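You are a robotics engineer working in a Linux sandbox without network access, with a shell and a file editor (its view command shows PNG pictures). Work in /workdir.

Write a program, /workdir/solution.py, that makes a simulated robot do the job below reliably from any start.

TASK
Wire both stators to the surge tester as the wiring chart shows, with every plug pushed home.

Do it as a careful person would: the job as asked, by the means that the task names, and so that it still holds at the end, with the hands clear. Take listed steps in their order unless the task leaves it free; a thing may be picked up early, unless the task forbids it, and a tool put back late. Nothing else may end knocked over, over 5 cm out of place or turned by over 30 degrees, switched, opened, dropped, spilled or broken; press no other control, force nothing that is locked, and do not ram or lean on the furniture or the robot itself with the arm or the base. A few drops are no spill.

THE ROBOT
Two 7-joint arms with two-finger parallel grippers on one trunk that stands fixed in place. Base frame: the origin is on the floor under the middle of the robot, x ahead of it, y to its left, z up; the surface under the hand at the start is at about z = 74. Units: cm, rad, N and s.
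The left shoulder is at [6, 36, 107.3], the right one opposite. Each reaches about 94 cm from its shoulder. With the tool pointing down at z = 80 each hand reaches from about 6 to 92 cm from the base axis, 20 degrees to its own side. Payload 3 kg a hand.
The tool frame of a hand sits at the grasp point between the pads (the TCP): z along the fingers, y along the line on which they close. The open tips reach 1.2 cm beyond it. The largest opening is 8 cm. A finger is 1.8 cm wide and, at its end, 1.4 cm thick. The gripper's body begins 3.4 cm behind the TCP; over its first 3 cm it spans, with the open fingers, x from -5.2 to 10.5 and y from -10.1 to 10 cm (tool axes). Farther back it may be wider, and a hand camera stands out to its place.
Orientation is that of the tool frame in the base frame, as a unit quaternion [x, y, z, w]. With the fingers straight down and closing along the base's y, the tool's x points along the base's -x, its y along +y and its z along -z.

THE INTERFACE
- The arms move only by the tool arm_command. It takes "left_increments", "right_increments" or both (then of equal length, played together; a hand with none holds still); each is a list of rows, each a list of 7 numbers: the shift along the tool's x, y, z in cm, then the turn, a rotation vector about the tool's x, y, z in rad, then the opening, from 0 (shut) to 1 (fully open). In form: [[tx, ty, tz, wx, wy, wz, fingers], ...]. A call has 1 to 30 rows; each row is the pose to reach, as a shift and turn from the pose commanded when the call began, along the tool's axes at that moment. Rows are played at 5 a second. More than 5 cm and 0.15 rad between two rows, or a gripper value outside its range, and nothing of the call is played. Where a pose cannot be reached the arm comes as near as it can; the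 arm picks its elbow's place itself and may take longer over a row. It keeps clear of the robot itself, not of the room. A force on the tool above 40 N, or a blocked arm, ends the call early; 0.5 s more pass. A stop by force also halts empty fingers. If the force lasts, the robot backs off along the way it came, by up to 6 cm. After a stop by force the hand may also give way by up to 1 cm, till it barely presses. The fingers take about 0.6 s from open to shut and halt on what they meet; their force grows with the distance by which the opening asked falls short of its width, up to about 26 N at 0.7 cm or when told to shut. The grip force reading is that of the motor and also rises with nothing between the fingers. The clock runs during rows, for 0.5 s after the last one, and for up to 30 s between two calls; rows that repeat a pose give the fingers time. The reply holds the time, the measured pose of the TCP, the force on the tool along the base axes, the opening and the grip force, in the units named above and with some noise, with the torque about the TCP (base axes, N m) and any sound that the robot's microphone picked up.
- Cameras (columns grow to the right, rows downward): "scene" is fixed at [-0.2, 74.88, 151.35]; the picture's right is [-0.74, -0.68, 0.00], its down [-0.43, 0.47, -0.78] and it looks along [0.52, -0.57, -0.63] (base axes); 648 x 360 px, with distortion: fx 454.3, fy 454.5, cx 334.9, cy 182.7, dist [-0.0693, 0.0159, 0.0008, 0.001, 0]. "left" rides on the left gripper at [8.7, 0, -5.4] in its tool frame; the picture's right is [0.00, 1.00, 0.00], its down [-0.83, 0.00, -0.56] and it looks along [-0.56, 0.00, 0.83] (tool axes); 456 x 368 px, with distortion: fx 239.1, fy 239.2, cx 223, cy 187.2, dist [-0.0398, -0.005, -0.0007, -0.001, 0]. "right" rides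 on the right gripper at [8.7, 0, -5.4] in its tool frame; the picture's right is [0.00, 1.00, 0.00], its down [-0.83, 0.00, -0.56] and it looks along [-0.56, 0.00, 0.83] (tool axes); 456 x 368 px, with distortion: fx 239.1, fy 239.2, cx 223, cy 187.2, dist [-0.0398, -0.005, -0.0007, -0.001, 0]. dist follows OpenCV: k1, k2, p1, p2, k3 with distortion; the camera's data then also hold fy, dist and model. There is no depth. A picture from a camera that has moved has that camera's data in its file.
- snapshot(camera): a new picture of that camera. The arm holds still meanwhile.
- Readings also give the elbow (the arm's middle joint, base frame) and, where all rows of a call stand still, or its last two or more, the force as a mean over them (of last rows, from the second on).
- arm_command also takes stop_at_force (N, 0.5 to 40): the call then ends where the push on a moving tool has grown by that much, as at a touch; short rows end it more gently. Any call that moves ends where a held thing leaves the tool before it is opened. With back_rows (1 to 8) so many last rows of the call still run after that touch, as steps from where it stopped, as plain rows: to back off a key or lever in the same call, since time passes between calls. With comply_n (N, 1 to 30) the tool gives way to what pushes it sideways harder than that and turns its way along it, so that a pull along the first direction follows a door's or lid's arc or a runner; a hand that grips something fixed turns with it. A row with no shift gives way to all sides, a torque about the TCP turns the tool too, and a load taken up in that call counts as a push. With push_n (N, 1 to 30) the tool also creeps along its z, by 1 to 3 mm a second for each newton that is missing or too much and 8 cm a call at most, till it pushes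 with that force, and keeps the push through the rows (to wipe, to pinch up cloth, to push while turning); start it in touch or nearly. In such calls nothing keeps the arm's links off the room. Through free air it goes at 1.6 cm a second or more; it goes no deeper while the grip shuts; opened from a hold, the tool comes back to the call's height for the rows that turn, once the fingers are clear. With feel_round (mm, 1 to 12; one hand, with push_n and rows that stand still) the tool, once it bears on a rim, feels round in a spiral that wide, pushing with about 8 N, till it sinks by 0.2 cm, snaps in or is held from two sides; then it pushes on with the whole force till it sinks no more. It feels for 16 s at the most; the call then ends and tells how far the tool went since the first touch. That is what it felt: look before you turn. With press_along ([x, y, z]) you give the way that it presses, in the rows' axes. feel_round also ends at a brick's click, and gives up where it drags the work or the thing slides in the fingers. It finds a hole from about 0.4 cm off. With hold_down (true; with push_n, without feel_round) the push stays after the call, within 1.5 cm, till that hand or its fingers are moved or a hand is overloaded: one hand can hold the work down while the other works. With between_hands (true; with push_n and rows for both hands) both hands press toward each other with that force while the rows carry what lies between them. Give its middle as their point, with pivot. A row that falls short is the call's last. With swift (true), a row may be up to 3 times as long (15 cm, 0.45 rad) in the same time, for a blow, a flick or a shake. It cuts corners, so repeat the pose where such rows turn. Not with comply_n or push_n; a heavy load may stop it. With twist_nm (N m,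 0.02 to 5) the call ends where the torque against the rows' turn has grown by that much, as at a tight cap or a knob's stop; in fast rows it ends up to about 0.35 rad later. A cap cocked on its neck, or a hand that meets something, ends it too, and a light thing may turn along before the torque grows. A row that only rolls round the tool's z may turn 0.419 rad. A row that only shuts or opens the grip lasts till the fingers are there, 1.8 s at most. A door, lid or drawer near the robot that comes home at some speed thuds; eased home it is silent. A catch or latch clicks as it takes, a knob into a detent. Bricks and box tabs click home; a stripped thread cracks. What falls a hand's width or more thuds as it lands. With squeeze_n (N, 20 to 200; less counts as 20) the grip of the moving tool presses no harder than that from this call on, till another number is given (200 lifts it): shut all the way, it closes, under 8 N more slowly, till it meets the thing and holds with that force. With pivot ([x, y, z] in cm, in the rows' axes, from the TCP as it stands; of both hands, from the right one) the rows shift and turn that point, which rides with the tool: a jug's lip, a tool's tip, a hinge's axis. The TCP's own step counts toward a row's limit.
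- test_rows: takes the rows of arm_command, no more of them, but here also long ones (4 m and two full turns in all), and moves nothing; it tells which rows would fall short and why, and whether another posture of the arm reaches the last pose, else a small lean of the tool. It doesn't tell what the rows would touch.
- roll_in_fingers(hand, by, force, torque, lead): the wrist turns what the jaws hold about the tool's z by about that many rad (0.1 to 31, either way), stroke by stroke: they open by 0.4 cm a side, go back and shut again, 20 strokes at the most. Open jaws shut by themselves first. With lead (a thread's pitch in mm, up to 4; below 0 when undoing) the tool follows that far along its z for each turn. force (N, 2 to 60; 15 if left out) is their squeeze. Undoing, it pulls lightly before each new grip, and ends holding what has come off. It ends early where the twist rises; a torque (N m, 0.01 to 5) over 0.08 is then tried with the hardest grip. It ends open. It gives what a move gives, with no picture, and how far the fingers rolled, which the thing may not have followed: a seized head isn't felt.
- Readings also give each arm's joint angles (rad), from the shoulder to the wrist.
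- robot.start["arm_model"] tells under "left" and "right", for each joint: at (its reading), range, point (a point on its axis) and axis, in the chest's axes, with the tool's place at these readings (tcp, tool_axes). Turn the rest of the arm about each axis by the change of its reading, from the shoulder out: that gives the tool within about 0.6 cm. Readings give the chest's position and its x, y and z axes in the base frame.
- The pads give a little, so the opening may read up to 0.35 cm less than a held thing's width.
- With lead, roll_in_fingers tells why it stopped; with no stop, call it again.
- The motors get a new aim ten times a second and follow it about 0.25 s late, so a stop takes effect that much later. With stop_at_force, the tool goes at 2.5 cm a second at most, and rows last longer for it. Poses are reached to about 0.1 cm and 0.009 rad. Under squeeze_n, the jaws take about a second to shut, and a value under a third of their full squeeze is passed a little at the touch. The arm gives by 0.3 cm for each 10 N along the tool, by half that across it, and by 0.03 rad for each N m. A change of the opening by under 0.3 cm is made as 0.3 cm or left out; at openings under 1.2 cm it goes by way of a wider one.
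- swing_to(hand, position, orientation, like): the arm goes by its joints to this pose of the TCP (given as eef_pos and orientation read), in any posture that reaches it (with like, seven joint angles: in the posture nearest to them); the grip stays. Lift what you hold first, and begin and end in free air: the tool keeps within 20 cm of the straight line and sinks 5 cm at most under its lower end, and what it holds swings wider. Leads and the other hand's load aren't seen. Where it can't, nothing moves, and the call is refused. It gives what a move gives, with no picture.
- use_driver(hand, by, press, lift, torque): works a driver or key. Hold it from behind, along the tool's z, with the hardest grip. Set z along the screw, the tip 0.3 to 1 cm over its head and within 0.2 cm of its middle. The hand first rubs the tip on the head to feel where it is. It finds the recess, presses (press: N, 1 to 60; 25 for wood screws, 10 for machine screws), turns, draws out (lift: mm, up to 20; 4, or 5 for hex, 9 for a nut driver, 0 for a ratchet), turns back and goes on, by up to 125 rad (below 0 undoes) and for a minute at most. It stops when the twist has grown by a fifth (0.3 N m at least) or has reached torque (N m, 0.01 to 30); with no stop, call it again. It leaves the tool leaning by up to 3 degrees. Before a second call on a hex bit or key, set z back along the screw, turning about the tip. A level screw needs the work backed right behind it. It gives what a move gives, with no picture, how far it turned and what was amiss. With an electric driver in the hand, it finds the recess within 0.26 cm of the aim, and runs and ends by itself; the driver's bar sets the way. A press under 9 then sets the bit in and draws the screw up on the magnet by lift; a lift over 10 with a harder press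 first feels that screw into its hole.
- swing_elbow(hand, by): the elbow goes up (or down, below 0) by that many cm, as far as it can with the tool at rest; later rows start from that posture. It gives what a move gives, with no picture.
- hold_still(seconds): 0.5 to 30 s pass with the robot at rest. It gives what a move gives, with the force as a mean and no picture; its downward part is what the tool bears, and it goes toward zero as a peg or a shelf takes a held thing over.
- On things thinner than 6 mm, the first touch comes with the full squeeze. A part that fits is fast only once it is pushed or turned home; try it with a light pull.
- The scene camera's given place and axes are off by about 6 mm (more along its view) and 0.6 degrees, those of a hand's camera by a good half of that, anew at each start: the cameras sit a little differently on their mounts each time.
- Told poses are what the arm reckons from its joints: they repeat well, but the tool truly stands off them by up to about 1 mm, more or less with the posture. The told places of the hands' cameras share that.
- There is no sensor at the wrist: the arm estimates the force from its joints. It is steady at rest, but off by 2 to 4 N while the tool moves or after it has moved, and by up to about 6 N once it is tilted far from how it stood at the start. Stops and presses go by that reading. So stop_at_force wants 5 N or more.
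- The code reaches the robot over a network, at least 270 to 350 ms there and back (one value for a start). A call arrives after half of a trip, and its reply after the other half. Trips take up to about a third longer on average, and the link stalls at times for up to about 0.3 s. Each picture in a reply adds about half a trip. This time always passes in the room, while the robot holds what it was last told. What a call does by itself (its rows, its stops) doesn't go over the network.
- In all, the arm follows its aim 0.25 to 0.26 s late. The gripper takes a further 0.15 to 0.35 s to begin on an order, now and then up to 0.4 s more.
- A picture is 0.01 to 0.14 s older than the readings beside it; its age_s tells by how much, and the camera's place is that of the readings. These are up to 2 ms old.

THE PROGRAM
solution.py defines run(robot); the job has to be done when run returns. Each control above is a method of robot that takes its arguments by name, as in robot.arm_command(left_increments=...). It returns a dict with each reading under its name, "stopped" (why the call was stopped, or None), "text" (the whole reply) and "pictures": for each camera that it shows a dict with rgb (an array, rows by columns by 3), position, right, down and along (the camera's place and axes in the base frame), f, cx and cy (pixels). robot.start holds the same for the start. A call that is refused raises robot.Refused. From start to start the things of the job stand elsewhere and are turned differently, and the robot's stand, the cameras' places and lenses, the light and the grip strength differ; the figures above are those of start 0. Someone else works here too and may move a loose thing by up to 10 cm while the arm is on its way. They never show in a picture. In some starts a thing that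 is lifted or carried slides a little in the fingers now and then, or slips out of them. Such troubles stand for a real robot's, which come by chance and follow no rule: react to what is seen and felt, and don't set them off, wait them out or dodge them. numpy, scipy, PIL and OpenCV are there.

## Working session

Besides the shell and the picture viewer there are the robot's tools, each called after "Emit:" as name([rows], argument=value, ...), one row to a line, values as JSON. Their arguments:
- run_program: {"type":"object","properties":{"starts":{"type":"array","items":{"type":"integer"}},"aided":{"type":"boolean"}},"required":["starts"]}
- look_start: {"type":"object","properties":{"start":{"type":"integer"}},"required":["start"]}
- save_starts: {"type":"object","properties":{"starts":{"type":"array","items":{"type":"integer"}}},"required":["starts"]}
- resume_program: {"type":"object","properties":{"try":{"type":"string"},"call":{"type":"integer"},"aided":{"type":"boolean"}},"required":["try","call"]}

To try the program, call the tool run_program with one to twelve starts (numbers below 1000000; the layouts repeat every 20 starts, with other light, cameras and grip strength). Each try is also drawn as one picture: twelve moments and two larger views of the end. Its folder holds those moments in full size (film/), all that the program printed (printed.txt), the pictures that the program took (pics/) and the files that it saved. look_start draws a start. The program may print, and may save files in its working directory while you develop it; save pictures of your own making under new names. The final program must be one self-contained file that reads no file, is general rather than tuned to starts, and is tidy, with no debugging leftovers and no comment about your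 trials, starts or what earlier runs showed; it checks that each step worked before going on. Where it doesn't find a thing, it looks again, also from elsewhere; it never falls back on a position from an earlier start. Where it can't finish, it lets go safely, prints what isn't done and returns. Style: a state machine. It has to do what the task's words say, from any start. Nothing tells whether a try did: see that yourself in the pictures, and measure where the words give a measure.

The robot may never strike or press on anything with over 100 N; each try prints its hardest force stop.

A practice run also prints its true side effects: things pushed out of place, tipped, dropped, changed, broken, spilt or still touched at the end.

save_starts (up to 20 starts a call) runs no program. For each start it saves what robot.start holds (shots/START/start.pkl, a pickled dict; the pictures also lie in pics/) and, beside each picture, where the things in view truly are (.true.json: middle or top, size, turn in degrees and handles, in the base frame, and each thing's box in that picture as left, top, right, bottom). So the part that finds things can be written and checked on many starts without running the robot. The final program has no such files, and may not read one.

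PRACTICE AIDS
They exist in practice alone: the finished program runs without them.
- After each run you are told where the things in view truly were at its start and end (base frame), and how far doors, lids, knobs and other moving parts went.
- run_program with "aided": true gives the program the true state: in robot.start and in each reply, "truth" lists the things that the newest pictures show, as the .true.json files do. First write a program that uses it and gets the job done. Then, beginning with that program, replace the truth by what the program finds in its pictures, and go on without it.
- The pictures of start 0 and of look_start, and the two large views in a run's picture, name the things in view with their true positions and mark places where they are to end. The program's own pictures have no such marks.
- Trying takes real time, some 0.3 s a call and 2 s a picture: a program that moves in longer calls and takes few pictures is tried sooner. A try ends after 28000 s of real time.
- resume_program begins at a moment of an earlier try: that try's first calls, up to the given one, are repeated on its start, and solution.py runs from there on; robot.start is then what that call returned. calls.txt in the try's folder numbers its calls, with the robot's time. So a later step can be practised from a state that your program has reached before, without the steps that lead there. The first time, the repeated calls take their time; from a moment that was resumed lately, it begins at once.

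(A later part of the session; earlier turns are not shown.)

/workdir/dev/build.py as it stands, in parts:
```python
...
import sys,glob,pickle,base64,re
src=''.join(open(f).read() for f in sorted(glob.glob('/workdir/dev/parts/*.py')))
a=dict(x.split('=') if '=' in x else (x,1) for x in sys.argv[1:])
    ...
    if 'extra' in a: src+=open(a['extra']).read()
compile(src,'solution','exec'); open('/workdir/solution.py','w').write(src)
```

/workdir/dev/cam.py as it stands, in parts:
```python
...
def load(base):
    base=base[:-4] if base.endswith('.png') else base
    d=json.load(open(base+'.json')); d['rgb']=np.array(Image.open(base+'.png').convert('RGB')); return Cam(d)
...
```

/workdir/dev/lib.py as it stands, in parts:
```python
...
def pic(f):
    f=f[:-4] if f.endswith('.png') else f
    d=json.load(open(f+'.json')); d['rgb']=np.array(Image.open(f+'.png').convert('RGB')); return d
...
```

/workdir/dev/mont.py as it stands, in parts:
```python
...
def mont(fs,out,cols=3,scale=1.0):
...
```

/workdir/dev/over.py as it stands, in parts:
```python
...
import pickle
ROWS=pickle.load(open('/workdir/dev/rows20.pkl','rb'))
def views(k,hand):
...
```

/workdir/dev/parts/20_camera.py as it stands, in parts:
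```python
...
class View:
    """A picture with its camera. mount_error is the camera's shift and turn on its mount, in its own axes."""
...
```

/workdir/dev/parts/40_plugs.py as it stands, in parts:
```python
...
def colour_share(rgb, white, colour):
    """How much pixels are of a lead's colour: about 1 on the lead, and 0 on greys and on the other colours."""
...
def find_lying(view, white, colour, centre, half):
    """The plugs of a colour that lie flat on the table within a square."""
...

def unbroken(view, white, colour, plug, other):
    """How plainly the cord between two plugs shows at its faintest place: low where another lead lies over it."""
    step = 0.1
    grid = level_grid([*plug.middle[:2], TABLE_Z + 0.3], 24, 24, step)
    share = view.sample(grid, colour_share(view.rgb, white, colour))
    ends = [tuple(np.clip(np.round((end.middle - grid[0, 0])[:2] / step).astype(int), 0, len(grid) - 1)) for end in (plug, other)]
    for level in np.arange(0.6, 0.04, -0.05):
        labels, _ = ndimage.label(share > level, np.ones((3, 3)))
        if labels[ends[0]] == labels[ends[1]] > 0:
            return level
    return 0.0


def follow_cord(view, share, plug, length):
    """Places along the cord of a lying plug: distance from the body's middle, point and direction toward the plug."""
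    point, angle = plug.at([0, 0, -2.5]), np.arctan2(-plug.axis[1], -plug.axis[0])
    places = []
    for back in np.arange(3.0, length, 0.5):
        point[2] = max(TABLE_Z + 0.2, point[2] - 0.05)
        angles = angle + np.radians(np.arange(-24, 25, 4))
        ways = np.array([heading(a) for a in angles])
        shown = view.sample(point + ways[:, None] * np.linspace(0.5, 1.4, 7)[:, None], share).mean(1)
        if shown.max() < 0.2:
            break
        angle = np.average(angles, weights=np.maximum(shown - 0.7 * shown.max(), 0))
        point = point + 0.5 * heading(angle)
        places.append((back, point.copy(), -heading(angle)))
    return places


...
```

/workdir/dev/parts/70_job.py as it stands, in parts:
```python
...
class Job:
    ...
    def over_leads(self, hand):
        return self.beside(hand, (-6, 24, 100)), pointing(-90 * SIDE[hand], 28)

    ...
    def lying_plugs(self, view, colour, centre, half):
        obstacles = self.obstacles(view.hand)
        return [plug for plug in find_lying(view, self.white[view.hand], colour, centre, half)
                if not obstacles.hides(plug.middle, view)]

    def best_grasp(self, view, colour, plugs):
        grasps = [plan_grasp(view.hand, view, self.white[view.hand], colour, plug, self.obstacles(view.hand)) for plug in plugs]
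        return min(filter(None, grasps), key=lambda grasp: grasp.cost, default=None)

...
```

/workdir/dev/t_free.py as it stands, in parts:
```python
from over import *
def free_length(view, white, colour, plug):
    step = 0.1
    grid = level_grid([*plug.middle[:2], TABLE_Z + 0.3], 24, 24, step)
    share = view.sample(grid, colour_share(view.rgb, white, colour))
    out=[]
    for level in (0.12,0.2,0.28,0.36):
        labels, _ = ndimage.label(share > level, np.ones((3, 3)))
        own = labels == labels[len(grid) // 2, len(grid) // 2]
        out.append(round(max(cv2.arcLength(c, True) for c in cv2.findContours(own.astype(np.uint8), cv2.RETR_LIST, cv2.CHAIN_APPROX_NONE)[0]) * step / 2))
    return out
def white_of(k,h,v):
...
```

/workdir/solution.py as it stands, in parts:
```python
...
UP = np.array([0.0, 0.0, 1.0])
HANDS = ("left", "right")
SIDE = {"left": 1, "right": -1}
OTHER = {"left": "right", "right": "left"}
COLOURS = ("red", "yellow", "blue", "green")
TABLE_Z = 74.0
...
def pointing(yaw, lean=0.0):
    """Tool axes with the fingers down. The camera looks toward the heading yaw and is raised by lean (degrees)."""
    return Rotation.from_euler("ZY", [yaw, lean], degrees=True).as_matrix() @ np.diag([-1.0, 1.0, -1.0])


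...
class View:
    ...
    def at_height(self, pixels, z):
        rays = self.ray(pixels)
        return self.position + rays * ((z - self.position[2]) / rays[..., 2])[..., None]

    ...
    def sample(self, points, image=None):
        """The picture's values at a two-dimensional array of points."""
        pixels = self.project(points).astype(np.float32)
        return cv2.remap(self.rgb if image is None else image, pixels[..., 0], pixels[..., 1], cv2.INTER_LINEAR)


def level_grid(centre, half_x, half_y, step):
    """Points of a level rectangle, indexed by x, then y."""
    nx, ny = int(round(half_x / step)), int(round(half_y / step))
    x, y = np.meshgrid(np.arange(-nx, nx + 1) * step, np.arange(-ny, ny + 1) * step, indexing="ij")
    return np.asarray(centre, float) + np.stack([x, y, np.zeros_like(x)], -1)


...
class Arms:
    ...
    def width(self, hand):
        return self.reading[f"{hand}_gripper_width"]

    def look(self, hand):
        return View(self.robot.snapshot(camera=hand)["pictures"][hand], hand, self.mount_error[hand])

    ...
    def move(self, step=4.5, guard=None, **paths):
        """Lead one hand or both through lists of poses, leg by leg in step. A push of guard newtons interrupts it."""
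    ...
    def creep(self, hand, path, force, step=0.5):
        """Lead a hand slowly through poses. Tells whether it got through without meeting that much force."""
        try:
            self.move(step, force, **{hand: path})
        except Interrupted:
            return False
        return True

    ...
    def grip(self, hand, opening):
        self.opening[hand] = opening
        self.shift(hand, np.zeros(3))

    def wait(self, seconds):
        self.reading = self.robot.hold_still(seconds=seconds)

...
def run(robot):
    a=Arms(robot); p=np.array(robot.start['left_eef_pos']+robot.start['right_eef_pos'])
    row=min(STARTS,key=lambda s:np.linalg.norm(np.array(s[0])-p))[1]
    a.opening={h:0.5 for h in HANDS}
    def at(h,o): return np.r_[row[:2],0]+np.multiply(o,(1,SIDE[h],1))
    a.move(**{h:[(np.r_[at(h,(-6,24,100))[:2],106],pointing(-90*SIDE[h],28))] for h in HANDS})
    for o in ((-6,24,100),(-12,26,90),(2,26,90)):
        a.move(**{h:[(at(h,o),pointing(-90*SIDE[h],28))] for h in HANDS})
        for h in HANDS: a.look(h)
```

```bash
cd /workdir/dev; python3 - <<'E'
import re
s=open('parts/40_plugs.py').read()
a=s.index('def unbroken('); b=s.index('def follow_cord(')
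s=s[:a]+'''def free_length(view, white, colour, plug):
    """About how much of a lying lead shows in one piece with a plug, up to where another lead lies over it."""
    step = 0.1
    grid = level_grid([*plug.middle[:2], TABLE_Z + 0.3], 24, 24, step)
    labels, _ = ndimage.label(view.sample(grid, colour_share(view.rgb, white, colour)) > 0.2, np.ones((3, 3)))
    piece = (labels == labels[len(grid) // 2, len(grid) // 2]).astype(np.uint8)
    return sum(cv2.arcLength(edge, True) for edge in cv2.findContours(piece, cv2.RETR_LIST, cv2.CHAIN_APPROX_NONE)[0]) * step / 2


'''+s[b:]
open('parts/40_plugs.py','w').write(s)
E
cat > exp6.py <<'E'
STARTS=%s
MODE=%r
def run(robot):
    j=Job(robot); a=j.arms; p=np.array(robot.start['left_eef_pos']+robot.start['right_eef_pos'])
    _,t,f,hands=min(STARTS,key=lambda s:np.linalg.norm(np.array(s[0])-p))
    j.rows={h:{'tester':np.array(t),'fixture':np.array(f)} for h in HANDS}; j.chart=np.array([t[0]+16,30,0])
    a.opening={h:0.5 for h in HANDS}
    a.move(**{h:[(np.r_[j.over_leads(h)[0][:2],106],pointing(-90*SIDE[h],28))] for h in HANDS})
    for hand in hands:
        side,other=SIDE[hand],OTHER[hand]
        a.move(**{h:[j.over_leads(h)] for h in HANDS})
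        v=a.look(hand); w=j.white[hand]=np.median(v.rgb[100:300].reshape(-1,3),0)*np.array([0.97,1.0,1.09])
        c=[(free_length(v,w,c,p),c,p) for c in COLOURS for p in j.lying_plugs(v,c,v.at_height(v.centre,74),32) if abs(p.middle[1]-t[1])>17]
        c=sorted([x for x in c if x[0]<42],key=lambda x:-x[0]); print([(round(x[0]),x[1]) for x in c])
        for free,colour,plug in (c if MODE!='worst' else c[::-1]):
            g=j.best_grasp(v,colour,[plug])
            if g: break
        j.link=(0,0,colour); a.opening[hand]=g.opening; position,axes=g.pose
        a.move(**{hand:[(np.r_[position[:2],94],axes),(position+6*UP,axes)]})
        v=a.look(hand); g=j.best_grasp(v,colour,[min(j.lying_plugs(v,colour,g.plug.middle,4),key=lambda p:np.linalg.norm(p.middle-plug.middle))])
        position,axes=g.pose; a.opening[hand]=g.opening
        a.move(step=2,**{hand:[(position+5*UP,axes),(position+UP,axes)]}); a.creep(hand,[g.pose],10,0.3); a.grip(hand,0)
        print(hand,colour,round(free),g.back,a.width(hand))
        outward=np.r_[min(position[0],70),position[1],0]+4*axes[:,0]*(1,1,0)
        eye=np.array([min(outward[0],62),outward[1]-28*side,103])
        a.move(step=3.2,**{hand:[(position+8*UP,axes),(outward+102*UP,axes)],other:[(eye+(0,-12*side,3),pointing(90*side,0)),(eye,pointing(90*side,-35))]}); a.look(other)
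        a.move(step=3.2,**{hand:[(outward+112*UP,pointing(-90*side,-20))]}); a.look(other)
        a.move(step=3.2,**{hand:[(outward+122*UP,pointing(-90*side,-40))]}); a.look(other)
        print(a.reading['text'].partition('heard:')[2][:30])
        a.move(step=3.2,**{hand:[(outward+132*UP,pointing(-90*side,-60))]}); a.wait(1); a.look(other)
        print(a.reading['text'].partition('heard:')[2][:30])
        if len(hands)>1 and hand==hands[0]:
            a.move(step=3.2,**{hand:[(outward+(10,15*side,100),axes),(outward+(15,20*side,82),axes)]}); a.grip(hand,3)
            a.move(**{hand:[(outward+(15,20*side,100),axes)]})
E
cat > mk6.py <<'E'
import pickle,glob,sys
r=pickle.load(open('/workdir/dev/rows20.pkl','rb'))
C={0:'r',2:'l',4:'r',5:'l',7:'l',8:'r',9:'r',10:'r',11:'l',14:'r',15:'r',19:'l'}
S=[]
for k in C:
    s=pickle.load(open('/workdir/shots/%d/start.pkl'%k,'rb')); S.append((list(s['left_eef_pos'])+list(s['right_eef_pos']),[float(x) for x in r[k][0]],[float(x) for x in r[k][1]],[{'l':'left','r':'right'}[c] for c in C[k]]))
src=''.join(open(f).read() for f in sorted(glob.glob('/workdir/dev/parts/*.py')))
open('/workdir/solution.py','w').write(src+'\n'+open('/workdir/dev/'+sys.argv[1]).read()%(repr(S),sys.argv[2]))
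E
python3 mk6.py exp6.py best
```

```text
(no output)
```

Emit:
run_program(starts=[0,2,4,5,7,8,9,10,11,14,15,19])

```text
start 0: the program ran to its end; ended at 29 s after 17 calls; force stops 0; side effects: surge plug7a is still touched; picture: runs/019_start0/film.png
truly, at the start (base frame, cm): red test lead middle [33.2, 33.9, 74.3]; red plug middle [36.8, 22.9, 74.6], turned 128.0 degrees; red plug middle [40.3, 24.7, 74.6], turned 133.0 degrees; red test lead middle [56.0, -35.0, 74.3]; red plug middle [54.0, -23.6, 74.6], turned 92.0 degrees; red plug middle [58.1, -23.6, 74.6], turned 93.0 degrees; yellow test lead middle [49.2, -39.1, 74.3]; yellow plug middle [46.7, -27.8, 74.6], turned 154.0 degrees; yellow plug middle [49.7, -27.5, 74.6], turned 97.0 degrees; yellow test lead middle [63.1, 32.5, 74.3]; yellow plug middle [61.3, 21.0, 74.6], turned 96.0 degrees; yellow plug middle [65.3, 21.1, 74.6], turned 88.0 degrees; blue test lead middle [72.8, -32.7, 74.3]; blue plug middle [68.2, -22.0, 74.6], turned 97.0 degrees; blue plug middle [72.1, -21.1, 74.6], turned 108.0 degrees; blue test lead middle [47.6, 33.0, 74.3]
truly, at the end (base frame, cm): red test lead middle [33.2, 33.9, 74.3]; red plug middle [36.8, 22.9, 74.6], turned 128.0 degrees; red plug middle [40.3, 24.7, 74.6], turned 133.0 degrees; red test lead middle [56.0, -35.0, 74.3]; red plug middle [54.0, -23.6, 74.6], turned 92.0 degrees; red plug middle [58.1, -23.6, 74.6], turned 93.0 degrees; yellow test lead middle [42.2, -37.3, 74.3]; yellow plug middle [43.1, -25.9, 74.6], turned 70.0 degrees; yellow plug middle [49.9, -27.5, 74.6], turned 46.0 degrees; yellow test lead middle [63.1, 32.5, 74.3]; yellow plug middle [61.3, 21.0, 74.6], turned 96.0 degrees; yellow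 plug middle [65.3, 21.1, 74.6], turned 88.0 degrees; blue test lead middle [72.8, -32.7, 74.3]; blue plug middle [68.2, -22.0, 74.6], turned 97.0 degrees; blue plug middle [72.1, -21.1, 74.6], turned 108.0 degrees; blue test lead middle [47.6, 33.0, 74.3]
[(32, 'green'), (30, 'yellow'), (21, 'yellow'), (17, 'green')]
right green 32 0.3 1.13

start 2: the program ran to its end; ended at 29 s after 17 calls; force stops 0; side effects: none; picture: runs/019_start2/film.png
truly, at the start (base frame, cm): red test lead middle [30.4, 28.6, 74.1]; red plug middle [34.3, 17.6, 74.6], turned -155.0 degrees; red plug middle [37.8, 19.6, 74.6], turned -159.0 degrees; red test lead middle [55.1, -40.3, 74.3]; red plug middle [54.3, -28.7, 74.6], turned 84.0 degrees; red plug middle [58.3, -29.2, 74.6], turned 85.0 degrees; yellow test lead middle [48.7, -40.9, 74.3]; yellow plug middle [45.3, -29.8, 74.6], turned 106.0 degrees; yellow plug middle [49.3, -29.3, 74.6], turned 96.0 degrees; yellow test lead middle [69.8, 29.2, 74.3]; yellow plug middle [68.0, 17.8, 74.6], turned 96.0 degrees; yellow plug middle [72.0, 17.9, 74.6], turned 88.0 degrees; blue test lead middle [61.6, -43.0, 74.3]; blue plug middle [63.3, -31.6, 74.6], turned 65.0 degrees; blue plug middle [67.1, -32.8, 74.6], turned 77.0 degrees; blue test lead middle [51.9, 32.4, 74.4]
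truly, at the end (base frame, cm): red test lead middle [30.4, 28.6, 74.1]; red plug middle [34.3, 17.6, 74.6], turned -155.0 degrees; red plug middle [37.8, 19.6, 74.6], turned -159.0 degrees; red test lead middle [55.1, -40.3, 74.3]; red plug middle [54.3, -28.7, 74.6], turned 84.0 degrees; red plug middle [58.3, -29.2, 74.6], turned 85.0 degrees; yellow test lead middle [48.7, -40.9, 74.3]; yellow plug middle [45.3, -29.8, 74.6], turned 106.0 degrees; yellow plug middle [49.3, -29.3, 74.6], turned 96.0 degrees; yellow test lead middle [69.8, 29.2, 74.3]; yellow plug middle [68.0, 17.8, 74.6], turned 96.0 degrees; yellow plug middle [72.0, 17.9, 74.6], turned 88.0 degrees; blue test lead middle [61.6, -43.0, 74.3]; blue plug middle [63.3, -31.6, 74.6], turned 65.0 degrees; blue plug middle [67.1, -32.8, 74.6], turned 77.0 degrees; blue test lead middle [52.0, 32.4, 74.4]
[(30, 'blue'), (28, 'green'), (18, 'blue'), (18, 'green')]
left blue 30 0.3 0.0

start 4: the program ran to its end; ended at 30 s after 17 calls; force stops 0; side effects: surge plug4b is still touched; picture: runs/019_start4/film.png
truly, at the start (base frame, cm): red test lead middle [46.1, 33.2, 74.3]; red plug middle [41.1, 22.7, 74.6], turned 76.0 degrees; red plug middle [45.0, 21.7, 74.6], turned 78.0 degrees; red test lead middle [60.1, -38.8, 74.4]; red plug middle [58.8, -27.7, 74.6], turned 49.0 degrees; red plug middle [60.8, -27.1, 74.6], turned 20.0 degrees; yellow test lead middle [54.0, -33.8, 74.3]; yellow plug middle [51.7, -22.4, 74.6], turned 99.0 degrees; yellow plug middle [55.7, -22.3, 74.6], turned 87.0 degrees; yellow test lead middle [69.3, 40.0, 74.3]; yellow plug middle [66.6, 28.7, 74.6], turned 88.0 degrees; yellow plug middle [70.6, 28.4, 74.6], turned 83.0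 degrees; blue test lead middle [64.9, -40.0, 74.4]; blue plug middle [67.2, -28.6, 74.6], turned 23.0 degrees; blue plug middle [70.4, -30.1, 74.6], turned 114.0 degrees; blue test lead middle [53.8, 35.7, 74.3]
truly, at the end (base frame, cm): red test lead middle [46.1, 33.2, 74.3]; red plug middle [41.1, 22.7, 74.6], turned 76.0 degrees; red plug middle [45.0, 21.7, 74.6], turned 78.0 degrees; red test lead middle [66.7, -35.4, 75.5]; red plug middle [58.1, -28.0, 74.6], turned 45.0 degrees; red plug middle [60.2, -26.0, 74.6], turned 33.0 degrees; yellow test lead middle [54.0, -33.8, 74.3]; yellow plug middle [51.7, -22.4, 74.6], turned 99.0 degrees; yellow plug middle [55.7, -22.3, 74.6], turned 87.0 degrees; yellow test lead middle [69.3, 40.0, 74.3]; yellow plug middle [66.6, 28.7, 74.6], turned 88.0 degrees; yellow plug middle [70.6, 28.4, 74.6], turned 83.0 degrees; blue test lead middle [69.4, -36.0, 112.7]; blue plug middle [67.9, -35.4, 92.7], turned 81.0 degrees; blue plug middle [68.7, -33.6, 132.2], turned 89.0 degrees; blue test lead middle [53.8, 35.7, 74.3]
[(32, 'blue'), (24, 'red'), (23, 'red'), (15, 'blue')]
right blue 32 0.3 1.1

start 5: the program ran to its end; ended at 31 s after 17 calls; force stops 0; side effects: surge lead yellow1 is still touched; picture: runs/019_start5/film.png
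truly, at the start (base frame, cm): red test lead middle [48.9, 32.6, 74.3]; red plug middle [44.0, 22.1, 74.6], turned 76.0 degrees; red plug middle [47.9, 21.1, 74.6], turned 79.0 degrees; red test lead middle [68.0, -39.1, 74.3]; red plug middle [64.0, -28.3, 74.6], turned 103.0 degrees; red plug middle [68.0, -27.6, 74.6], turned 103.0 degrees; yellow test lead middle [59.7, -32.8, 74.3]; yellow plug middle [55.9, -21.8, 74.6], turned 105.0 degrees; yellow plug middle [59.8, -21.2, 74.6], turned 95.0 degrees; yellow test lead middle [73.5, 33.3, 74.4]; yellow plug middle [75.5, 21.9, 74.6], turned -161.0 degrees; yellow plug middle [79.4, 23.3, 74.6], turned -161.0 degrees; blue test lead middle [77.9, -38.3, 74.3]; blue plug middle [73.0, -27.8, 74.6], turned 98.0 degrees; blue plug middle [76.9, -26.8, 74.6], turned 110.0 degrees; blue test lead middle [63.6, 32.0, 74.3]
truly, at the end (base frame, cm): red test lead middle [48.9, 32.6, 74.3]; red plug middle [44.0, 22.1, 74.6], turned 76.0 degrees; red plug middle [47.9, 21.1, 74.6], turned 79.0 degrees; red test lead middle [68.0, -39.1, 74.3]; red plug middle [64.0, -28.3, 74.6], turned 103.0 degrees; red plug middle [68.0, -27.6, 74.6], turned 103.0 degrees; yellow test lead middle [59.7, -32.8, 74.3]; yellow plug middle [55.9, -21.8, 74.6], turned 105.0 degrees; yellow plug middle [59.8, -21.2, 74.6], turned 95.0 degrees; yellow test lead middle [67.4, 33.5, 118.4]; yellow plug middle [67.1, 32.4, 98.8], turned 167.0 degrees; yellow plug middle [67.5, 27.1, 127.2], turned -166.0 degrees; blue test lead middle [77.9, -38.3, 74.3]; blue plug middle [73.0, -27.8, 74.6], turned 98.0 degrees; blue plug middle [76.9, -26.8, 74.6], turned 110.0 degrees; blue test lead middle [63.6, 32.0, 74.3]
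[(34, 'yellow'), (17, 'green'), (13, 'green'), (12, 'yellow')]
left yellow 34 7.5 0.23

start 7: the program ran to its end; ended at 29 s after 17 calls; force stops 0; side effects: surge plug6a is still touched; picture: runs/019_start7/film.png
truly, at the start (base frame, cm): red test lead middle [47.8, 41.6, 74.3]; red plug middle [45.5, 30.2, 74.6], turned 90.0 degrees; red plug middle [49.5, 30.1, 74.6], turned 92.0 degrees; red test lead middle [64.7, -33.6, 74.3]; red plug middle [63.3, -22.1, 74.6], turned 89.0 degrees; red plug middle [67.3, -22.3, 74.6], turned 90.0 degrees; yellow test lead middle [57.0, -33.9, 74.3]; yellow plug middle [56.0, -22.4, 74.6], turned 91.0 degrees; yellow plug middle [60.0, -22.7, 74.6], turned 81.0 degrees; yellow test lead middle [71.0, 39.5, 74.4]; yellow plug middle [74.0, 28.1, 74.6], turned -65.0 degrees; yellow plug middle [77.7, 30.2, 74.6], turned -45.0 degrees; blue test lead middle [75.2, -28.3, 74.3]; blue plug middle [77.4, -16.9, 74.6], turned 62.0 degrees; blue plug middle [81.1, -18.3, 74.6], turned 74.0 degrees; blue test lead middle [56.5, 38.0, 74.3]
truly, at the end (base frame, cm): red test lead middle [47.8, 41.6, 74.3]; red plug middle [45.5, 30.2, 74.6], turned 90.0 degrees; red plug middle [49.5, 30.1, 74.6], turned 92.0 degrees; red test lead middle [64.7, -33.6, 74.3]; red plug middle [67.3, -22.3, 74.6], turned 90.0 degrees; yellow test lead middle [57.0, -33.9, 74.3]; yellow test lead middle [62.5, 33.6, 74.6]; yellow plug middle [72.1, 28.1, 74.7], turned -38.0 degrees; yellow plug middle [73.4, 30.1, 74.6], turned 160.0 degrees; blue test lead middle [75.2, -28.3, 74.3]; blue test lead middle [56.5, 38.0, 74.3]; blue plug middle [56.1, 26.4, 74.6], turned 86.0 degrees; blue plug middle [60.0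, 26.9, 74.6], turned 101.0 degrees; green test lead middle [65.2, 34.3, 113.2]; green plug middle [65.8, 32.0, 132.7], turned 86.0 degrees; green plug middle [66.7, 33.7, 93.2], turned 77.0 degrees
[(30, 'green'), (21, 'yellow'), (17, 'yellow'), (11, 'green')]
left green 30 0.3 1.09

start 8: the program ran to its end; ended at 30 s after 17 calls; force stops 0; side effects: surge plug1b is still touched; picture: runs/019_start8/film.png
truly, at the start (base frame, cm): red test lead middle [33.1, 38.2, 74.3]; red plug middle [33.9, 26.6, 74.6], turned 105.0 degrees; red plug middle [37.8, 27.6, 74.6], turned 108.0 degrees; red test lead middle [54.1, -40.1, 74.4]; red plug middle [54.6, -28.7, 74.6], turned -104.0 degrees; red plug middle [58.3, -29.1, 74.6], turned 87.0 degrees; yellow test lead middle [49.6, -33.7, 74.4]; yellow plug middle [46.5, -22.5, 74.6], turned 169.0 degrees; yellow plug middle [50.4, -22.2, 74.6], turned 174.0 degrees; yellow test lead middle [63.4, 36.7, 74.3]; yellow plug middle [63.4, 25.1, 74.6], turned 105.0 degrees; yellow plug middle [67.3, 25.8, 74.6], turned 97.0 degrees; blue test lead middle [69.0, -37.5, 74.3]; blue plug middle [65.9, -26.3, 74.6], turned 89.0 degrees; blue plug middle [69.9, -25.9, 74.6], turned 101.0 degrees; blue test lead middle [48.7, 36.7, 74.3]
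truly, at the end (base frame, cm): red test lead middle [33.1, 38.2, 74.3]; red plug middle [33.9, 26.6, 74.6], turned 105.0 degrees; red plug middle [37.8, 27.6, 74.6], turned 108.0 degrees; red test lead middle [58.1, -35.5, 112.4]; red plug middle [56.9, -35.9, 92.4], turned 83.0 degrees; red plug middle [57.4, -32.5, 131.9], turned 89.0 degrees; yellow test lead middle [53.5, -32.6, 74.3]; yellow plug middle [47.1, -22.3, 74.6], turned 123.0 degrees; yellow plug middle [50.7, -21.9, 74.6], turned 135.0 degrees; yellow test lead middle [63.4, 36.7, 74.3]; yellow plug middle [67.3, 25.8, 74.6], turned 97.0 degrees; blue test lead middle [69.0, -37.5, 74.3]; blue plug middle [65.9, -26.3, 74.6], turned 89.0 degrees; blue plug middle [69.9, -25.9, 74.6], turned 101.0 degrees; blue test lead middle [48.7, 36.7, 74.3]; blue plug middle [46.9, 25.3, 74.6], turned 83.0 degrees
[(31, 'red'), (30, 'yellow'), (20, 'yellow'), (16, 'red')]
right red 31 0.3 1.1

start 9: the program ran to its end; ended at 30 s after 17 calls; force stops 0; side effects: surge lead blue0 is still touched; picture: runs/019_start9/film.png
truly, at the start (base frame, cm): red test lead middle [56.1, 32.8, 74.3]; red plug middle [54.3, 21.3, 74.6], turned 93.0 degrees; red plug middle [58.3, 21.4, 74.6], turned 95.0 degrees; red test lead middle [69.2, -42.1, 74.6]; red plug middle [67.4, -30.3, 74.6], turned -117.0 degrees; red plug middle [72.6, -31.0, 74.6], turned -100.0 degrees; yellow test lead middle [64.5, -42.1, 74.3]; yellow plug middle [60.6, -31.2, 74.6], turned 108.0 degrees; yellow plug middle [64.5, -30.5, 74.6], turned 94.0 degrees; yellow test lead middle [81.3, 28.3, 74.3]; yellow plug middle [76.6, 17.7, 74.6], turned 81.0 degrees; yellow plug middle [80.5, 16.7, 74.6], turned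 73.0 degrees; blue test lead middle [71.8, -40.1, 74.6]; blue plug middle [78.0, -30.6, 74.6], turned -39.0 degrees; blue plug middle [79.9, -31.9, 74.6], turned -27.0 degrees; blue test lead middle [62.3, 30.9, 74.3]
truly, at the end (base frame, cm): red test lead middle [56.1, 32.8, 74.3]; red plug middle [54.3, 21.3, 74.6], turned 93.0 degrees; red plug middle [58.3, 21.4, 74.6], turned 95.0 degrees; red test lead middle [73.3, -42.5, 74.4]; red plug middle [69.9, -31.5, 74.6], turned 107.0 degrees; red plug middle [72.0, -31.6, 74.8], turned -90.0 degrees; yellow test lead middle [64.5, -42.1, 74.3]; yellow plug middle [60.6, -31.2, 74.6], turned 108.0 degrees; yellow plug middle [64.5, -30.5, 74.6], turned 96.0 degrees; yellow test lead middle [81.3, 28.3, 74.3]; yellow plug middle [76.6, 17.7, 74.6], turned 81.0 degrees; yellow plug middle [80.5, 16.7, 74.6], turned 73.0 degrees; blue test lead middle [67.5, -39.0, 116.5]; blue plug middle [67.4, -37.5, 96.5], turned -3.0 degrees; blue plug middle [67.9, -36.2, 136.0], turned -3.0 degrees; blue test lead middle [62.3, 30.9, 74.3]
[(28, 'blue'), (27, 'yellow'), (18, 'red'), (17, 'yellow'), (16, 'red'), (11, 'blue')]
right blue 28 4.5 0.27

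start 10: the program ran to its end; ended at 29 s after 17 calls; force stops 0; side effects: surge plug2b is still touched; picture: runs/019_start10/film.png
truly, at the start (base frame, cm): red test lead middle [40.4, 39.0, 74.3]; red plug middle [33.1, 29.6, 74.6], turned 61.0 degrees; red plug middle [35.1, 29.4, 74.6], turned 58.0 degrees; red test lead middle [50.9, -34.5, 74.3]; red plug middle [49.2, -23.1, 74.6], turned 91.0 degrees; red plug middle [53.2, -23.2, 74.6], turned 92.0 degrees; yellow test lead middle [41.2, -34.2, 74.4]; yellow plug middle [41.7, -22.5, 74.6], turned 0.0 degrees; yellow plug middle [45.6, -23.5, 74.6], turned 4.0 degrees; yellow test lead middle [59.5, 34.4, 74.3]; yellow plug middle [57.3, 23.1, 74.6], turned 94.0 degrees; yellow plug middle [61.3, 23.0, 74.6], turned 85.0 degrees; blue test lead middle [61.1, -36.6, 74.3]; blue plug middle [61.8, -25.0, 74.6], turned 69.0 degrees; blue plug middle [65.7, -26.0, 74.6], turned 81.0 degrees; blue test lead middle [42.8, 38.7, 74.5]
truly, at the end (base frame, cm): red test lead middle [40.4, 39.0, 74.3]; red plug middle [33.1, 29.6, 74.6], turned 61.0 degrees; red plug middle [35.1, 29.4, 74.6], turned 58.0 degrees; red test lead middle [50.9, -34.5, 74.3]; red plug middle [49.2, -23.1, 74.6], turned 91.0 degrees; red plug middle [53.2, -23.2, 74.6], turned 92.0 degrees; yellow test lead middle [44.4, -31.1, 112.4]; yellow plug middle [41.7, -33.4, 92.5], turned 81.0 degrees; yellow plug middle [44.6, -27.1, 132.1], turned 87.0 degrees; yellow test lead middle [59.5, 34.4, 74.3]; yellow plug middle [57.3, 23.1, 74.6], turned 94.0 degrees; yellow plug middle [61.3, 23.0, 74.6], turned 85.0 degrees; blue test lead middle [61.1, -36.6, 74.3]; blue plug middle [61.8, -25.0,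 74.6], turned 69.0 degrees; blue plug middle [65.7, -26.0, 74.6], turned 81.0 degrees; blue test lead middle [42.8, 38.7, 74.5]
[(32, 'yellow'), (31, 'green'), (20, 'yellow'), (18, 'green')]
right yellow 32 0.3 1.12

start 11: the program ran to its end; ended at 30 s after 17 calls; force stops 0; side effects: surge plug0a is still touched; picture: runs/019_start11/film.png
truly, at the start (base frame, cm): red test lead middle [55.8, 32.5, 74.4]; red plug middle [49.3, 23.0, 74.6], turned 15.0 degrees; red plug middle [52.7, 21.1, 74.6], turned -10.0 degrees; red test lead middle [69.2, -41.8, 74.3]; red plug middle [68.8, -30.3, 74.6], turned 85.0 degrees; red plug middle [72.7, -30.8, 74.6], turned 85.0 degrees; yellow test lead middle [60.7, -38.5, 74.3]; yellow plug middle [60.3, -26.9, 74.6], turned 88.0 degrees; yellow plug middle [64.3, -27.4, 74.6], turned 78.0 degrees; yellow test lead middle [83.7, 30.2, 74.3]; yellow plug middle [80.8, 19.0, 74.6], turned 90.0 degrees; yellow plug middle [84.8, 18.7, 74.6], turned 82.0 degrees; blue test lead middle [85.0, -39.0, 74.3]; blue plug middle [82.6, -27.7, 74.6], turned 85.0 degrees; blue plug middle [86.6, -27.5, 74.6], turned 97.0 degrees; blue test lead middle [60.8, 34.9, 74.3]
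truly, at the end (base frame, cm): red test lead middle [51.2, 31.3, 112.6]; red plug middle [51.3, 26.2, 132.1], turned 92.0 degrees; red plug middle [53.3, 35.3, 92.8], turned 86.0 degrees; red plug middle [72.7, -30.8, 74.6], turned 85.0 degrees; yellow test lead middle [83.7, 30.2, 74.3]; yellow plug middle [80.8, 19.0, 74.6], turned 90.0 degrees; yellow plug middle [84.8, 18.7, 74.6], turned 82.0 degrees; blue test lead middle [85.0, -39.0, 74.3]; blue plug middle [82.6, -27.7, 74.6], turned 85.0 degrees; blue plug middle [86.6, -27.5, 74.6], turned 97.0 degrees; blue test lead middle [55.4, 32.6, 74.3]; blue plug middle [56.1, 20.9, 74.6], turned 103.0 degrees; blue plug middle [63.8, 23.4, 74.6], turned 136.0 degrees; green test lead middle [74.0, 34.6, 74.3]; green plug middle [69.4, 24.0, 74.6], turned 79.0 degrees; green plug middle [73.2, 23.1, 74.6], turned 77.0 degrees
[(32, 'red'), (27, 'blue'), (19, 'blue'), (16, 'red')]
left red 32 0.3 1.12

start 14: the program ran to its end; ended at 29 s after 17 calls; force stops 0; side effects: surge plug1b is still touched; picture: runs/019_start14/film.png
truly, at the start (base frame, cm): red test lead middle [47.1, 35.0, 74.3]; red plug middle [45.0, 23.6, 74.6], turned 91.0 degrees; red plug middle [49.0, 23.6, 74.6], turned 93.0 degrees; red test lead middle [61.2, -36.0, 74.4]; red plug middle [64.5, -25.2, 74.6], turned -19.0 degrees; red plug middle [68.3, -26.6, 74.6], turned -16.0 degrees; yellow test lead middle [57.9, -38.5, 74.3]; yellow plug middle [54.7, -28.0, 74.6], turned 65.0 degrees; yellow plug middle [59.1, -26.3, 74.6], turned -87.0 degrees; yellow test lead middle [71.1, 35.4, 74.3]; yellow plug middle [72.2, 23.9, 74.6], turned 110.0 degrees; yellow plug middle [76.0, 24.9, 74.6],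 turned 102.0 degrees; blue test lead middle [79.8, -35.1, 74.3]; blue plug middle [74.9, -24.5, 74.6], turned 98.0 degrees; blue plug middle [78.8, -23.5, 74.6], turned 110.0 degrees; blue test lead middle [58.1, 34.1, 74.3]
truly, at the end (base frame, cm): red test lead middle [47.1, 35.0, 74.3]; red plug middle [45.0, 23.6, 74.6], turned 91.0 degrees; red plug middle [49.0, 23.6, 74.6], turned 93.0 degrees; red test lead middle [68.0, -34.4, 112.6]; red plug middle [67.6, -37.4, 92.8], turned 82.0 degrees; red plug middle [66.5, -29.8, 131.9], turned 90.0 degrees; yellow test lead middle [63.0, -37.1, 74.3]; yellow plug middle [54.3, -28.0, 74.6], turned 132.0 degrees; yellow plug middle [62.2, -25.5, 74.6], turned 109.0 degrees; yellow test lead middle [71.1, 35.4, 74.3]; yellow plug middle [72.2, 23.9, 74.6], turned 110.0 degrees; yellow plug middle [76.0, 24.9, 74.6], turned 102.0 degrees; blue test lead middle [79.8, -35.1, 74.3]; blue plug middle [74.9, -24.5, 74.6], turned 98.0 degrees; blue plug middle [78.8, -23.5, 74.6], turned 110.0 degrees; blue test lead middle [58.1, 34.1, 74.3]
[(35, 'red'), (30, 'yellow'), (20, 'yellow'), (13, 'red')]
right red 35 0.3 1.11

start 15: the program ran to its end; ended at 29 s after 17 calls; force stops 0; side effects: surge plug7b is still touched; picture: runs/019_start15/film.png
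truly, at the start (base frame, cm): red test lead middle [47.2, 28.6, 74.3]; red plug middle [46.7, 17.0, 74.6], turned 99.0 degrees; red plug middle [50.7, 17.5, 74.6], turned 101.0 degrees; red test lead middle [66.8, -49.1, 74.3]; red plug middle [63.4, -38.0, 74.6], turned 99.0 degrees; red plug middle [67.4, -37.5, 74.6], turned 100.0 degrees; yellow test lead middle [54.6, -45.4, 74.4]; yellow plug middle [55.3, -34.3, 74.6], turned -7.0 degrees; yellow plug middle [59.4, -34.4, 74.6], turned 2.0 degrees; yellow test lead middle [73.8, 27.0, 74.3]; yellow plug middle [72.4, 15.4, 74.6], turned 98.0 degrees; yellow plug middle [76.4, 15.6, 74.6], turned 90.0 degrees; blue test lead middle [74.4, -48.1, 74.3]; blue plug middle [70.9, -37.0, 74.6], turned 91.0 degrees; blue plug middle [74.9, -36.5, 74.6], turned 103.0 degrees; blue test lead middle [59.9, 24.3, 74.4]
truly, at the end (base frame, cm): red test lead middle [47.2, 28.6, 74.3]; red plug middle [46.7, 17.0, 74.6], turned 99.0 degrees; red plug middle [50.7, 17.5, 74.6], turned 101.0 degrees; red test lead middle [66.8, -49.1, 74.3]; red plug middle [63.4, -38.0, 74.6], turned 99.0 degrees; red plug middle [67.4, -37.5, 74.6], turned 100.0 degrees; yellow test lead middle [52.4, -43.9, 75.4]; yellow plug middle [56.1, -33.2, 74.6], turned -23.0 degrees; yellow plug middle [58.3, -34.1, 74.6], turned -33.0 degrees; yellow test lead middle [73.8, 27.0, 74.3]; yellow plug middle [72.4, 15.4, 74.6], turned 98.0 degrees; yellow plug middle [76.4, 15.6, 74.6], turned 90.0 degrees; blue test lead middle [74.4, -48.1, 74.3]; blue plug middle [70.9, -37.0, 74.6], turned 91.0 degrees; blue plug middle [74.9, -36.5, 74.6], turned 103.0 degrees; blue test lead middle [59.9, 24.3, 74.4]
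[(29, 'green'), (20, 'yellow'), (19, 'green'), (14, 'yellow')]
right green 29 0.3 1.11

start 19: the program ran to its end; ended at 28 s after 17 calls; force stops 0; side effects: surge plug5a is still touched; picture: runs/019_start19/film.png
truly, at the start (base frame, cm): red test lead middle [38.6, 28.4, 74.3]; red plug middle [39.3, 16.8, 74.6], turned 105.0 degrees; red plug middle [43.2, 17.8, 74.6], turned 107.0 degrees; red test lead middle [59.9, -40.4, 74.3]; red plug middle [57.9, -29.0, 74.6], turned 92.0 degrees; red plug middle [61.9, -29.0, 74.6], turned 93.0 degrees; yellow test lead middle [53.1, -40.1, 74.3]; yellow plug middle [51.0, -28.6, 74.6], turned 96.0 degrees; yellow plug middle [55.0, -28.6, 74.6], turned 86.0 degrees; yellow test lead middle [67.6, 25.6, 74.3]; yellow plug middle [67.3, 14.0, 74.6], turned 103.0 degrees; yellow plug middle [71.2, 14.6, 74.6], turned 95.0 degrees; blue test lead middle [67.4, -46.3, 74.3]; blue plug middle [65.3, -34.9, 74.6], turned 84.0 degrees; blue plug middle [69.3, -34.9, 74.6], turned 95.0 degrees; blue test lead middle [55.7, 31.4, 74.3]
truly, at the end (base frame, cm): red test lead middle [38.6, 28.4, 74.3]; red plug middle [39.3, 16.8, 74.6], turned 105.0 degrees; red plug middle [43.2, 17.8, 74.6], turned 107.0 degrees; red test lead middle [59.9, -40.4, 74.3]; red plug middle [57.9, -29.0, 74.6], turned 92.0 degrees; red plug middle [61.9, -29.0, 74.6], turned 93.0 degrees; yellow test lead middle [53.1, -40.1, 74.3]; yellow plug middle [51.0, -28.6, 74.6], turned 96.0 degrees; yellow plug middle [55.0, -28.6, 74.6], turned 86.0 degrees; yellow test lead middle [67.6, 25.6, 74.3]; yellow plug middle [67.3, 14.0, 74.6], turned 103.0 degrees; yellow plug middle [71.2, 14.6, 74.6], turned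 95.0 degrees; blue test lead middle [67.4, -46.3, 74.3]; blue plug middle [65.3, -34.9, 74.6], turned 84.0 degrees; blue plug middle [69.3, -34.9, 74.6], turned 95.0 degrees; blue test lead middle [51.6, 26.9, 112.6]
[(35, 'green'), (34, 'blue'), (24, 'green'), (23, 'green'), (14, 'blue')]
left blue 34 0.3 1.11
```

```bash
cd /workdir/dev; cat mont.py; python3 - <<'E'
import glob
from mont import mont
fs=[]
for k in (0,4,5,7,8,9,10,11,14,15,19):
    f=sorted(glob.glob('/workdir/runs/019_start%d/pics/*.png'%k))[-4:]
    fs+=f[:3]
mont(fs,'m.png',9,0.42)
f=sorted(glob.glob('/workdir/runs/019_start2/pics/*.png'));print(f)
mont(f[3:5]+sorted(glob.glob('/workdir/runs/019_start2/film/*'))[4:7],'m2.png',3,0.9)
E
cat ../runs/019_start2/calls.txt | tr '\n' ';'
```

```text
import sys
from PIL import Image, ImageDraw
def mont(fs,out,cols=3,scale=1.0):
    ims=[Image.open(f).convert('RGB') for f in fs]
    ims=[i.resize((int(i.width*scale),int(i.height*scale)),Image.LANCZOS) for i in ims]
    w=max(i.width for i in ims);h=max(i.height for i in ims)
    rows=(len(ims)+cols-1)//cols
    im=Image.new('RGB',(w*cols,h*rows))
    for k,i in enumerate(ims):
        ImageDraw.Draw(i).text((3,3),fs[k].split('/')[-1],fill=(255,0,255))
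        im.paste(i,((k%cols)*w,(k//cols)*h))
    im.save(out)
if __name__=='__main__':
    mont(sys.argv[4:],sys.argv[1],int(sys.argv[2]),float(sys.argv[3]))
['/workdir/runs/019_start2/pics/000_left.png', '/workdir/runs/019_start2/pics/000_right.png', '/workdir/runs/019_start2/pics/000_scene.png', '/workdir/runs/019_start2/pics/004_left.png', '/workdir/runs/019_start2/pics/006_left.png', '/workdir/runs/019_start2/pics/013_right.png', '/workdir/runs/019_start2/pics/015_right.png', '/workdir/runs/019_start2/pics/018_right.png', '/workdir/runs/019_start2/pics/021_right.png']
1 3.9 s arm_command;2 5.5 s arm_command;3 5.8 s snapshot;4 9.7 s arm_command;5 10.0 s snapshot;6 12.0 s arm_command;7 13.4 s arm_command;8 14.8 s arm_command;9 18.5 s arm_command;10 18.8 s snapshot;11 21.2 s arm_command;12 21.5 s snapshot;13 23.7 s arm_command;14 24.0 s snapshot;15 26.2 s arm_command;16 28.0 s hold_still;17 28.3 s snapshot;
```

View /workdir/dev/m.png

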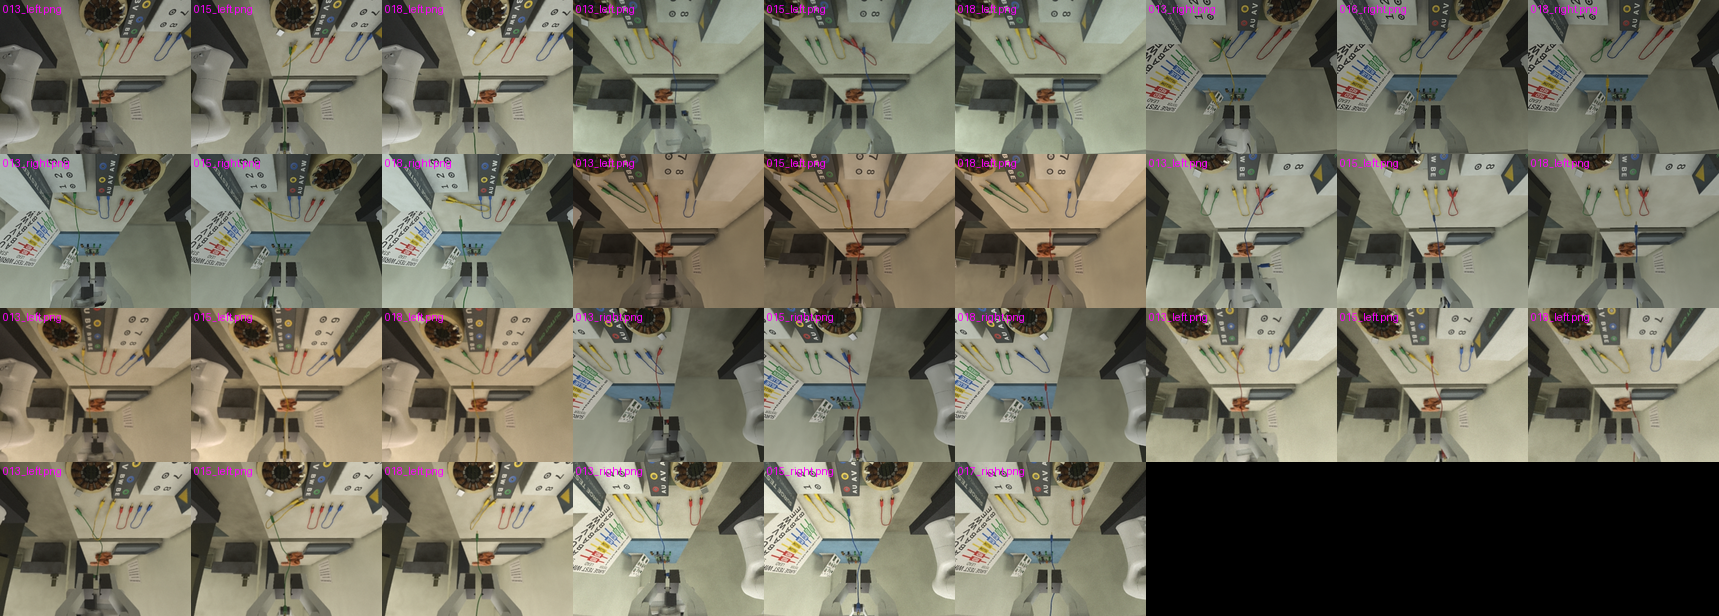

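View /workdir/dev/m2.png

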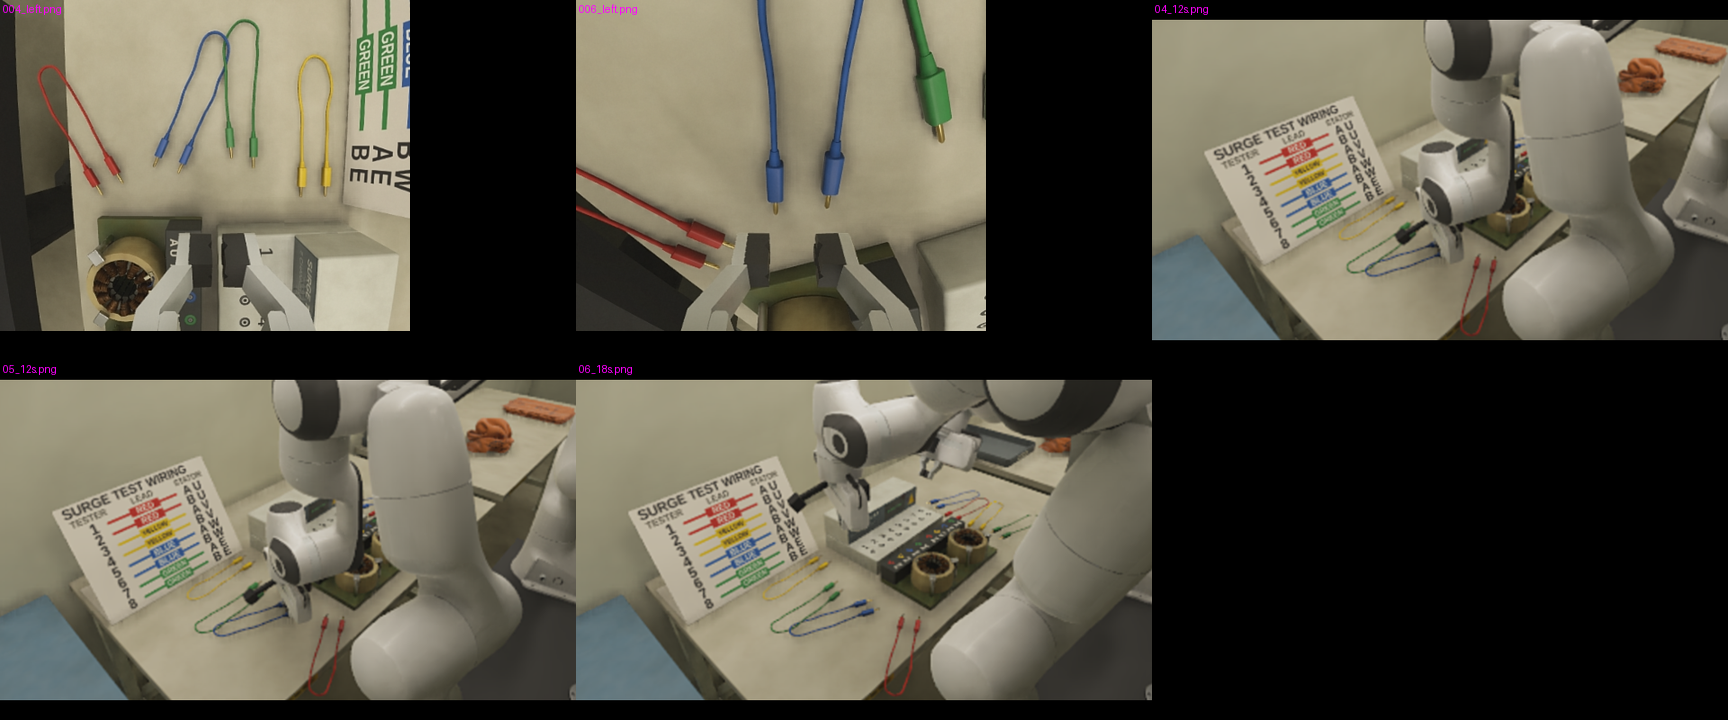

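```bash
cd /workdir/dev; python3 - <<'E'
from lib import *
import re
v=View(pic('../runs/019_start2/pics/006_left'),'left'); print(v.centre,v.focal, v.position, v.axes[:,2])
w=np.median(v.rgb[50:200].reshape(-1,3),0)*[0.97,1,1.09]
for p in find_lying(v,w,'blue',v.at_height(v.centre,74),10): print(p.middle,p.axis,p.support)
for r in sorted(glob.glob('../runs/01[56]*')):
    last={};out=[]
    for l in open(r+'/log.txt'):
        m=re.search(r'held (\w+) \[([^]]*)\] ax\[([^]]*)\] s([\d.]+) w [\d.]+ (pinned)?',l)
        if m:
            mid=np.array(m[2].split(),float); ax=np.array(m[3].split(),float)
            if m[5] and m[1] in last: 
                o=last.pop(m[1]); out.append('%.2f/%.0f'%((mid-o[0])@o[1],np.degrees(np.arctan2(ax[0],ax[2])-np.arctan2(o[1][0],o[1][2]))))
            elif not m[5]: last[m[1]]=(mid,ax)
    print(r,' '.join(out))
E
grep -h STOPPED ../runs/*/log.txt | cut -d' ' -f3- | sed -E 's/row [0-9]+//' | sort | uniq -c
```

```text
[223.  187.2] [239.1 239.2] [50.45 30.93 86.67] [-0.238 -0.513 -0.825]
[50.271 21.545 74.728] [-0.411 -0.91   0.05 ] 0.9340936591163792
[46.493 22.705 74.899] [-0.41  -0.912  0.012] 0.9336026784158796
../runs/015_start0 0.28/1 -0.11/0 -0.10/-5 -0.11/-1
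../runs/015_start4 -0.24/-2 -0.11/-1 -0.22/-2
../runs/015_start5 -0.10/-2 -0.12/-4 -0.28/-2 -0.49/-6 0.10/0 0.06/0
../runs/015_start9 -0.01/-6
../runs/016_start0 0.12/-1 0.03/1 -0.00/-4 0.00/1 0.01/-1 0.03/-1 0.12/2 -0.05/-1 -0.04/0 -0.04/0 0.02/0 -1.60/9
../runs/016_start4 0.11/1 -0.01/-1 0.16/1 -0.07/-1 -0.07/-2 0.00/-3 0.10/1 -0.07/-4 0.23/2 -0.03/0 0.00/1 -0.07/-1 0.03/0 -0.08/-1 0.04/1
../runs/016_start5 0.05/-1 -0.02/0 0.10/0 0.11/2 0.16/0 0.19/1 0.09/1 0.03/2 0.05/-1 0.16/2 0.12/-1 0.11/0
../runs/016_start9 -0.08/-1 -0.03/1 -0.01/-2 0.02/2 0.14/2 -0.02/0 0.18/1 -0.04/1 -0.34/-10 0.15/0 0.04/1 0.37/-3 -0.11/-2 -0.04/-1 0.16/0
     17    STOPPED stopped in  (left hand): feel
      3    STOPPED stopped in  (left hand): it sank and bears again, or is held from two sides; the commanded pose is now th
     28    STOPPED stopped in  (left hand): the force on the tool changed by as muc
      2    STOPPED stopped in  (left hand): the force on the tool changed by as much as was asked; the  9
      5    STOPPED stopped in  (left hand): the force on the tool changed by as much as was asked; the c 9
      6    STOPPED stopped in  (left hand): the force on the tool changed by as much as was asked; the commanded pose now l
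     12    STOPPED stopped in  (left hand): the force on the tool changed by as much as was asked; the commanded pose now li
      2    STOPPED stopped in  (left hand): the force on the tool passed its limit at 40 N (the readings are from after the stop); the commanded pose is now the mea
      5    STOPPED stopped in  (left hand): the force on the tool passed its limit at 42 N (the readings are from after the stop); the commanded pose is now the mea
      1    STOPPED stopped in  (left hand): the force on the tool passed its limit at 43 N (the readings are from after the stop); the commanded pose is now the mea
      1    STOPPED stopped in  (left hand): the force on the tool passed its limit at 937 N (the readings are from after the stop); the commanded pose is now the me
     18    STOPPED stopped in  (right hand): the force on the tool changed by as mu
      8    STOPPED stopped in  (right hand): the force on the tool changed by as muc
      7    STOPPED stopped in  (right hand): the force on the tool changed by as much as was asked; the commanded pose now 
     12    STOPPED stopped in  (right hand): the force on the tool changed by as much as was asked; the commanded pose now l
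      1    STOPPED stopped in  (right hand): the force on the tool passed its limit 
      1    STOPPED stopped in  (right hand): the force on the tool passed its limit at 40 N (the readings are from after the stop); the commanded pose is now the me
      1    STOPPED stopped in  (right hand): the force on the tool passed its limit at 41 N (the readings are from after the stop); the commanded pose is now the me
      1    STOPPED stopped in  (right hand): the force on the tool passed its limit at 42 N (the readings are from after the stop); the commanded pose is now the me
```

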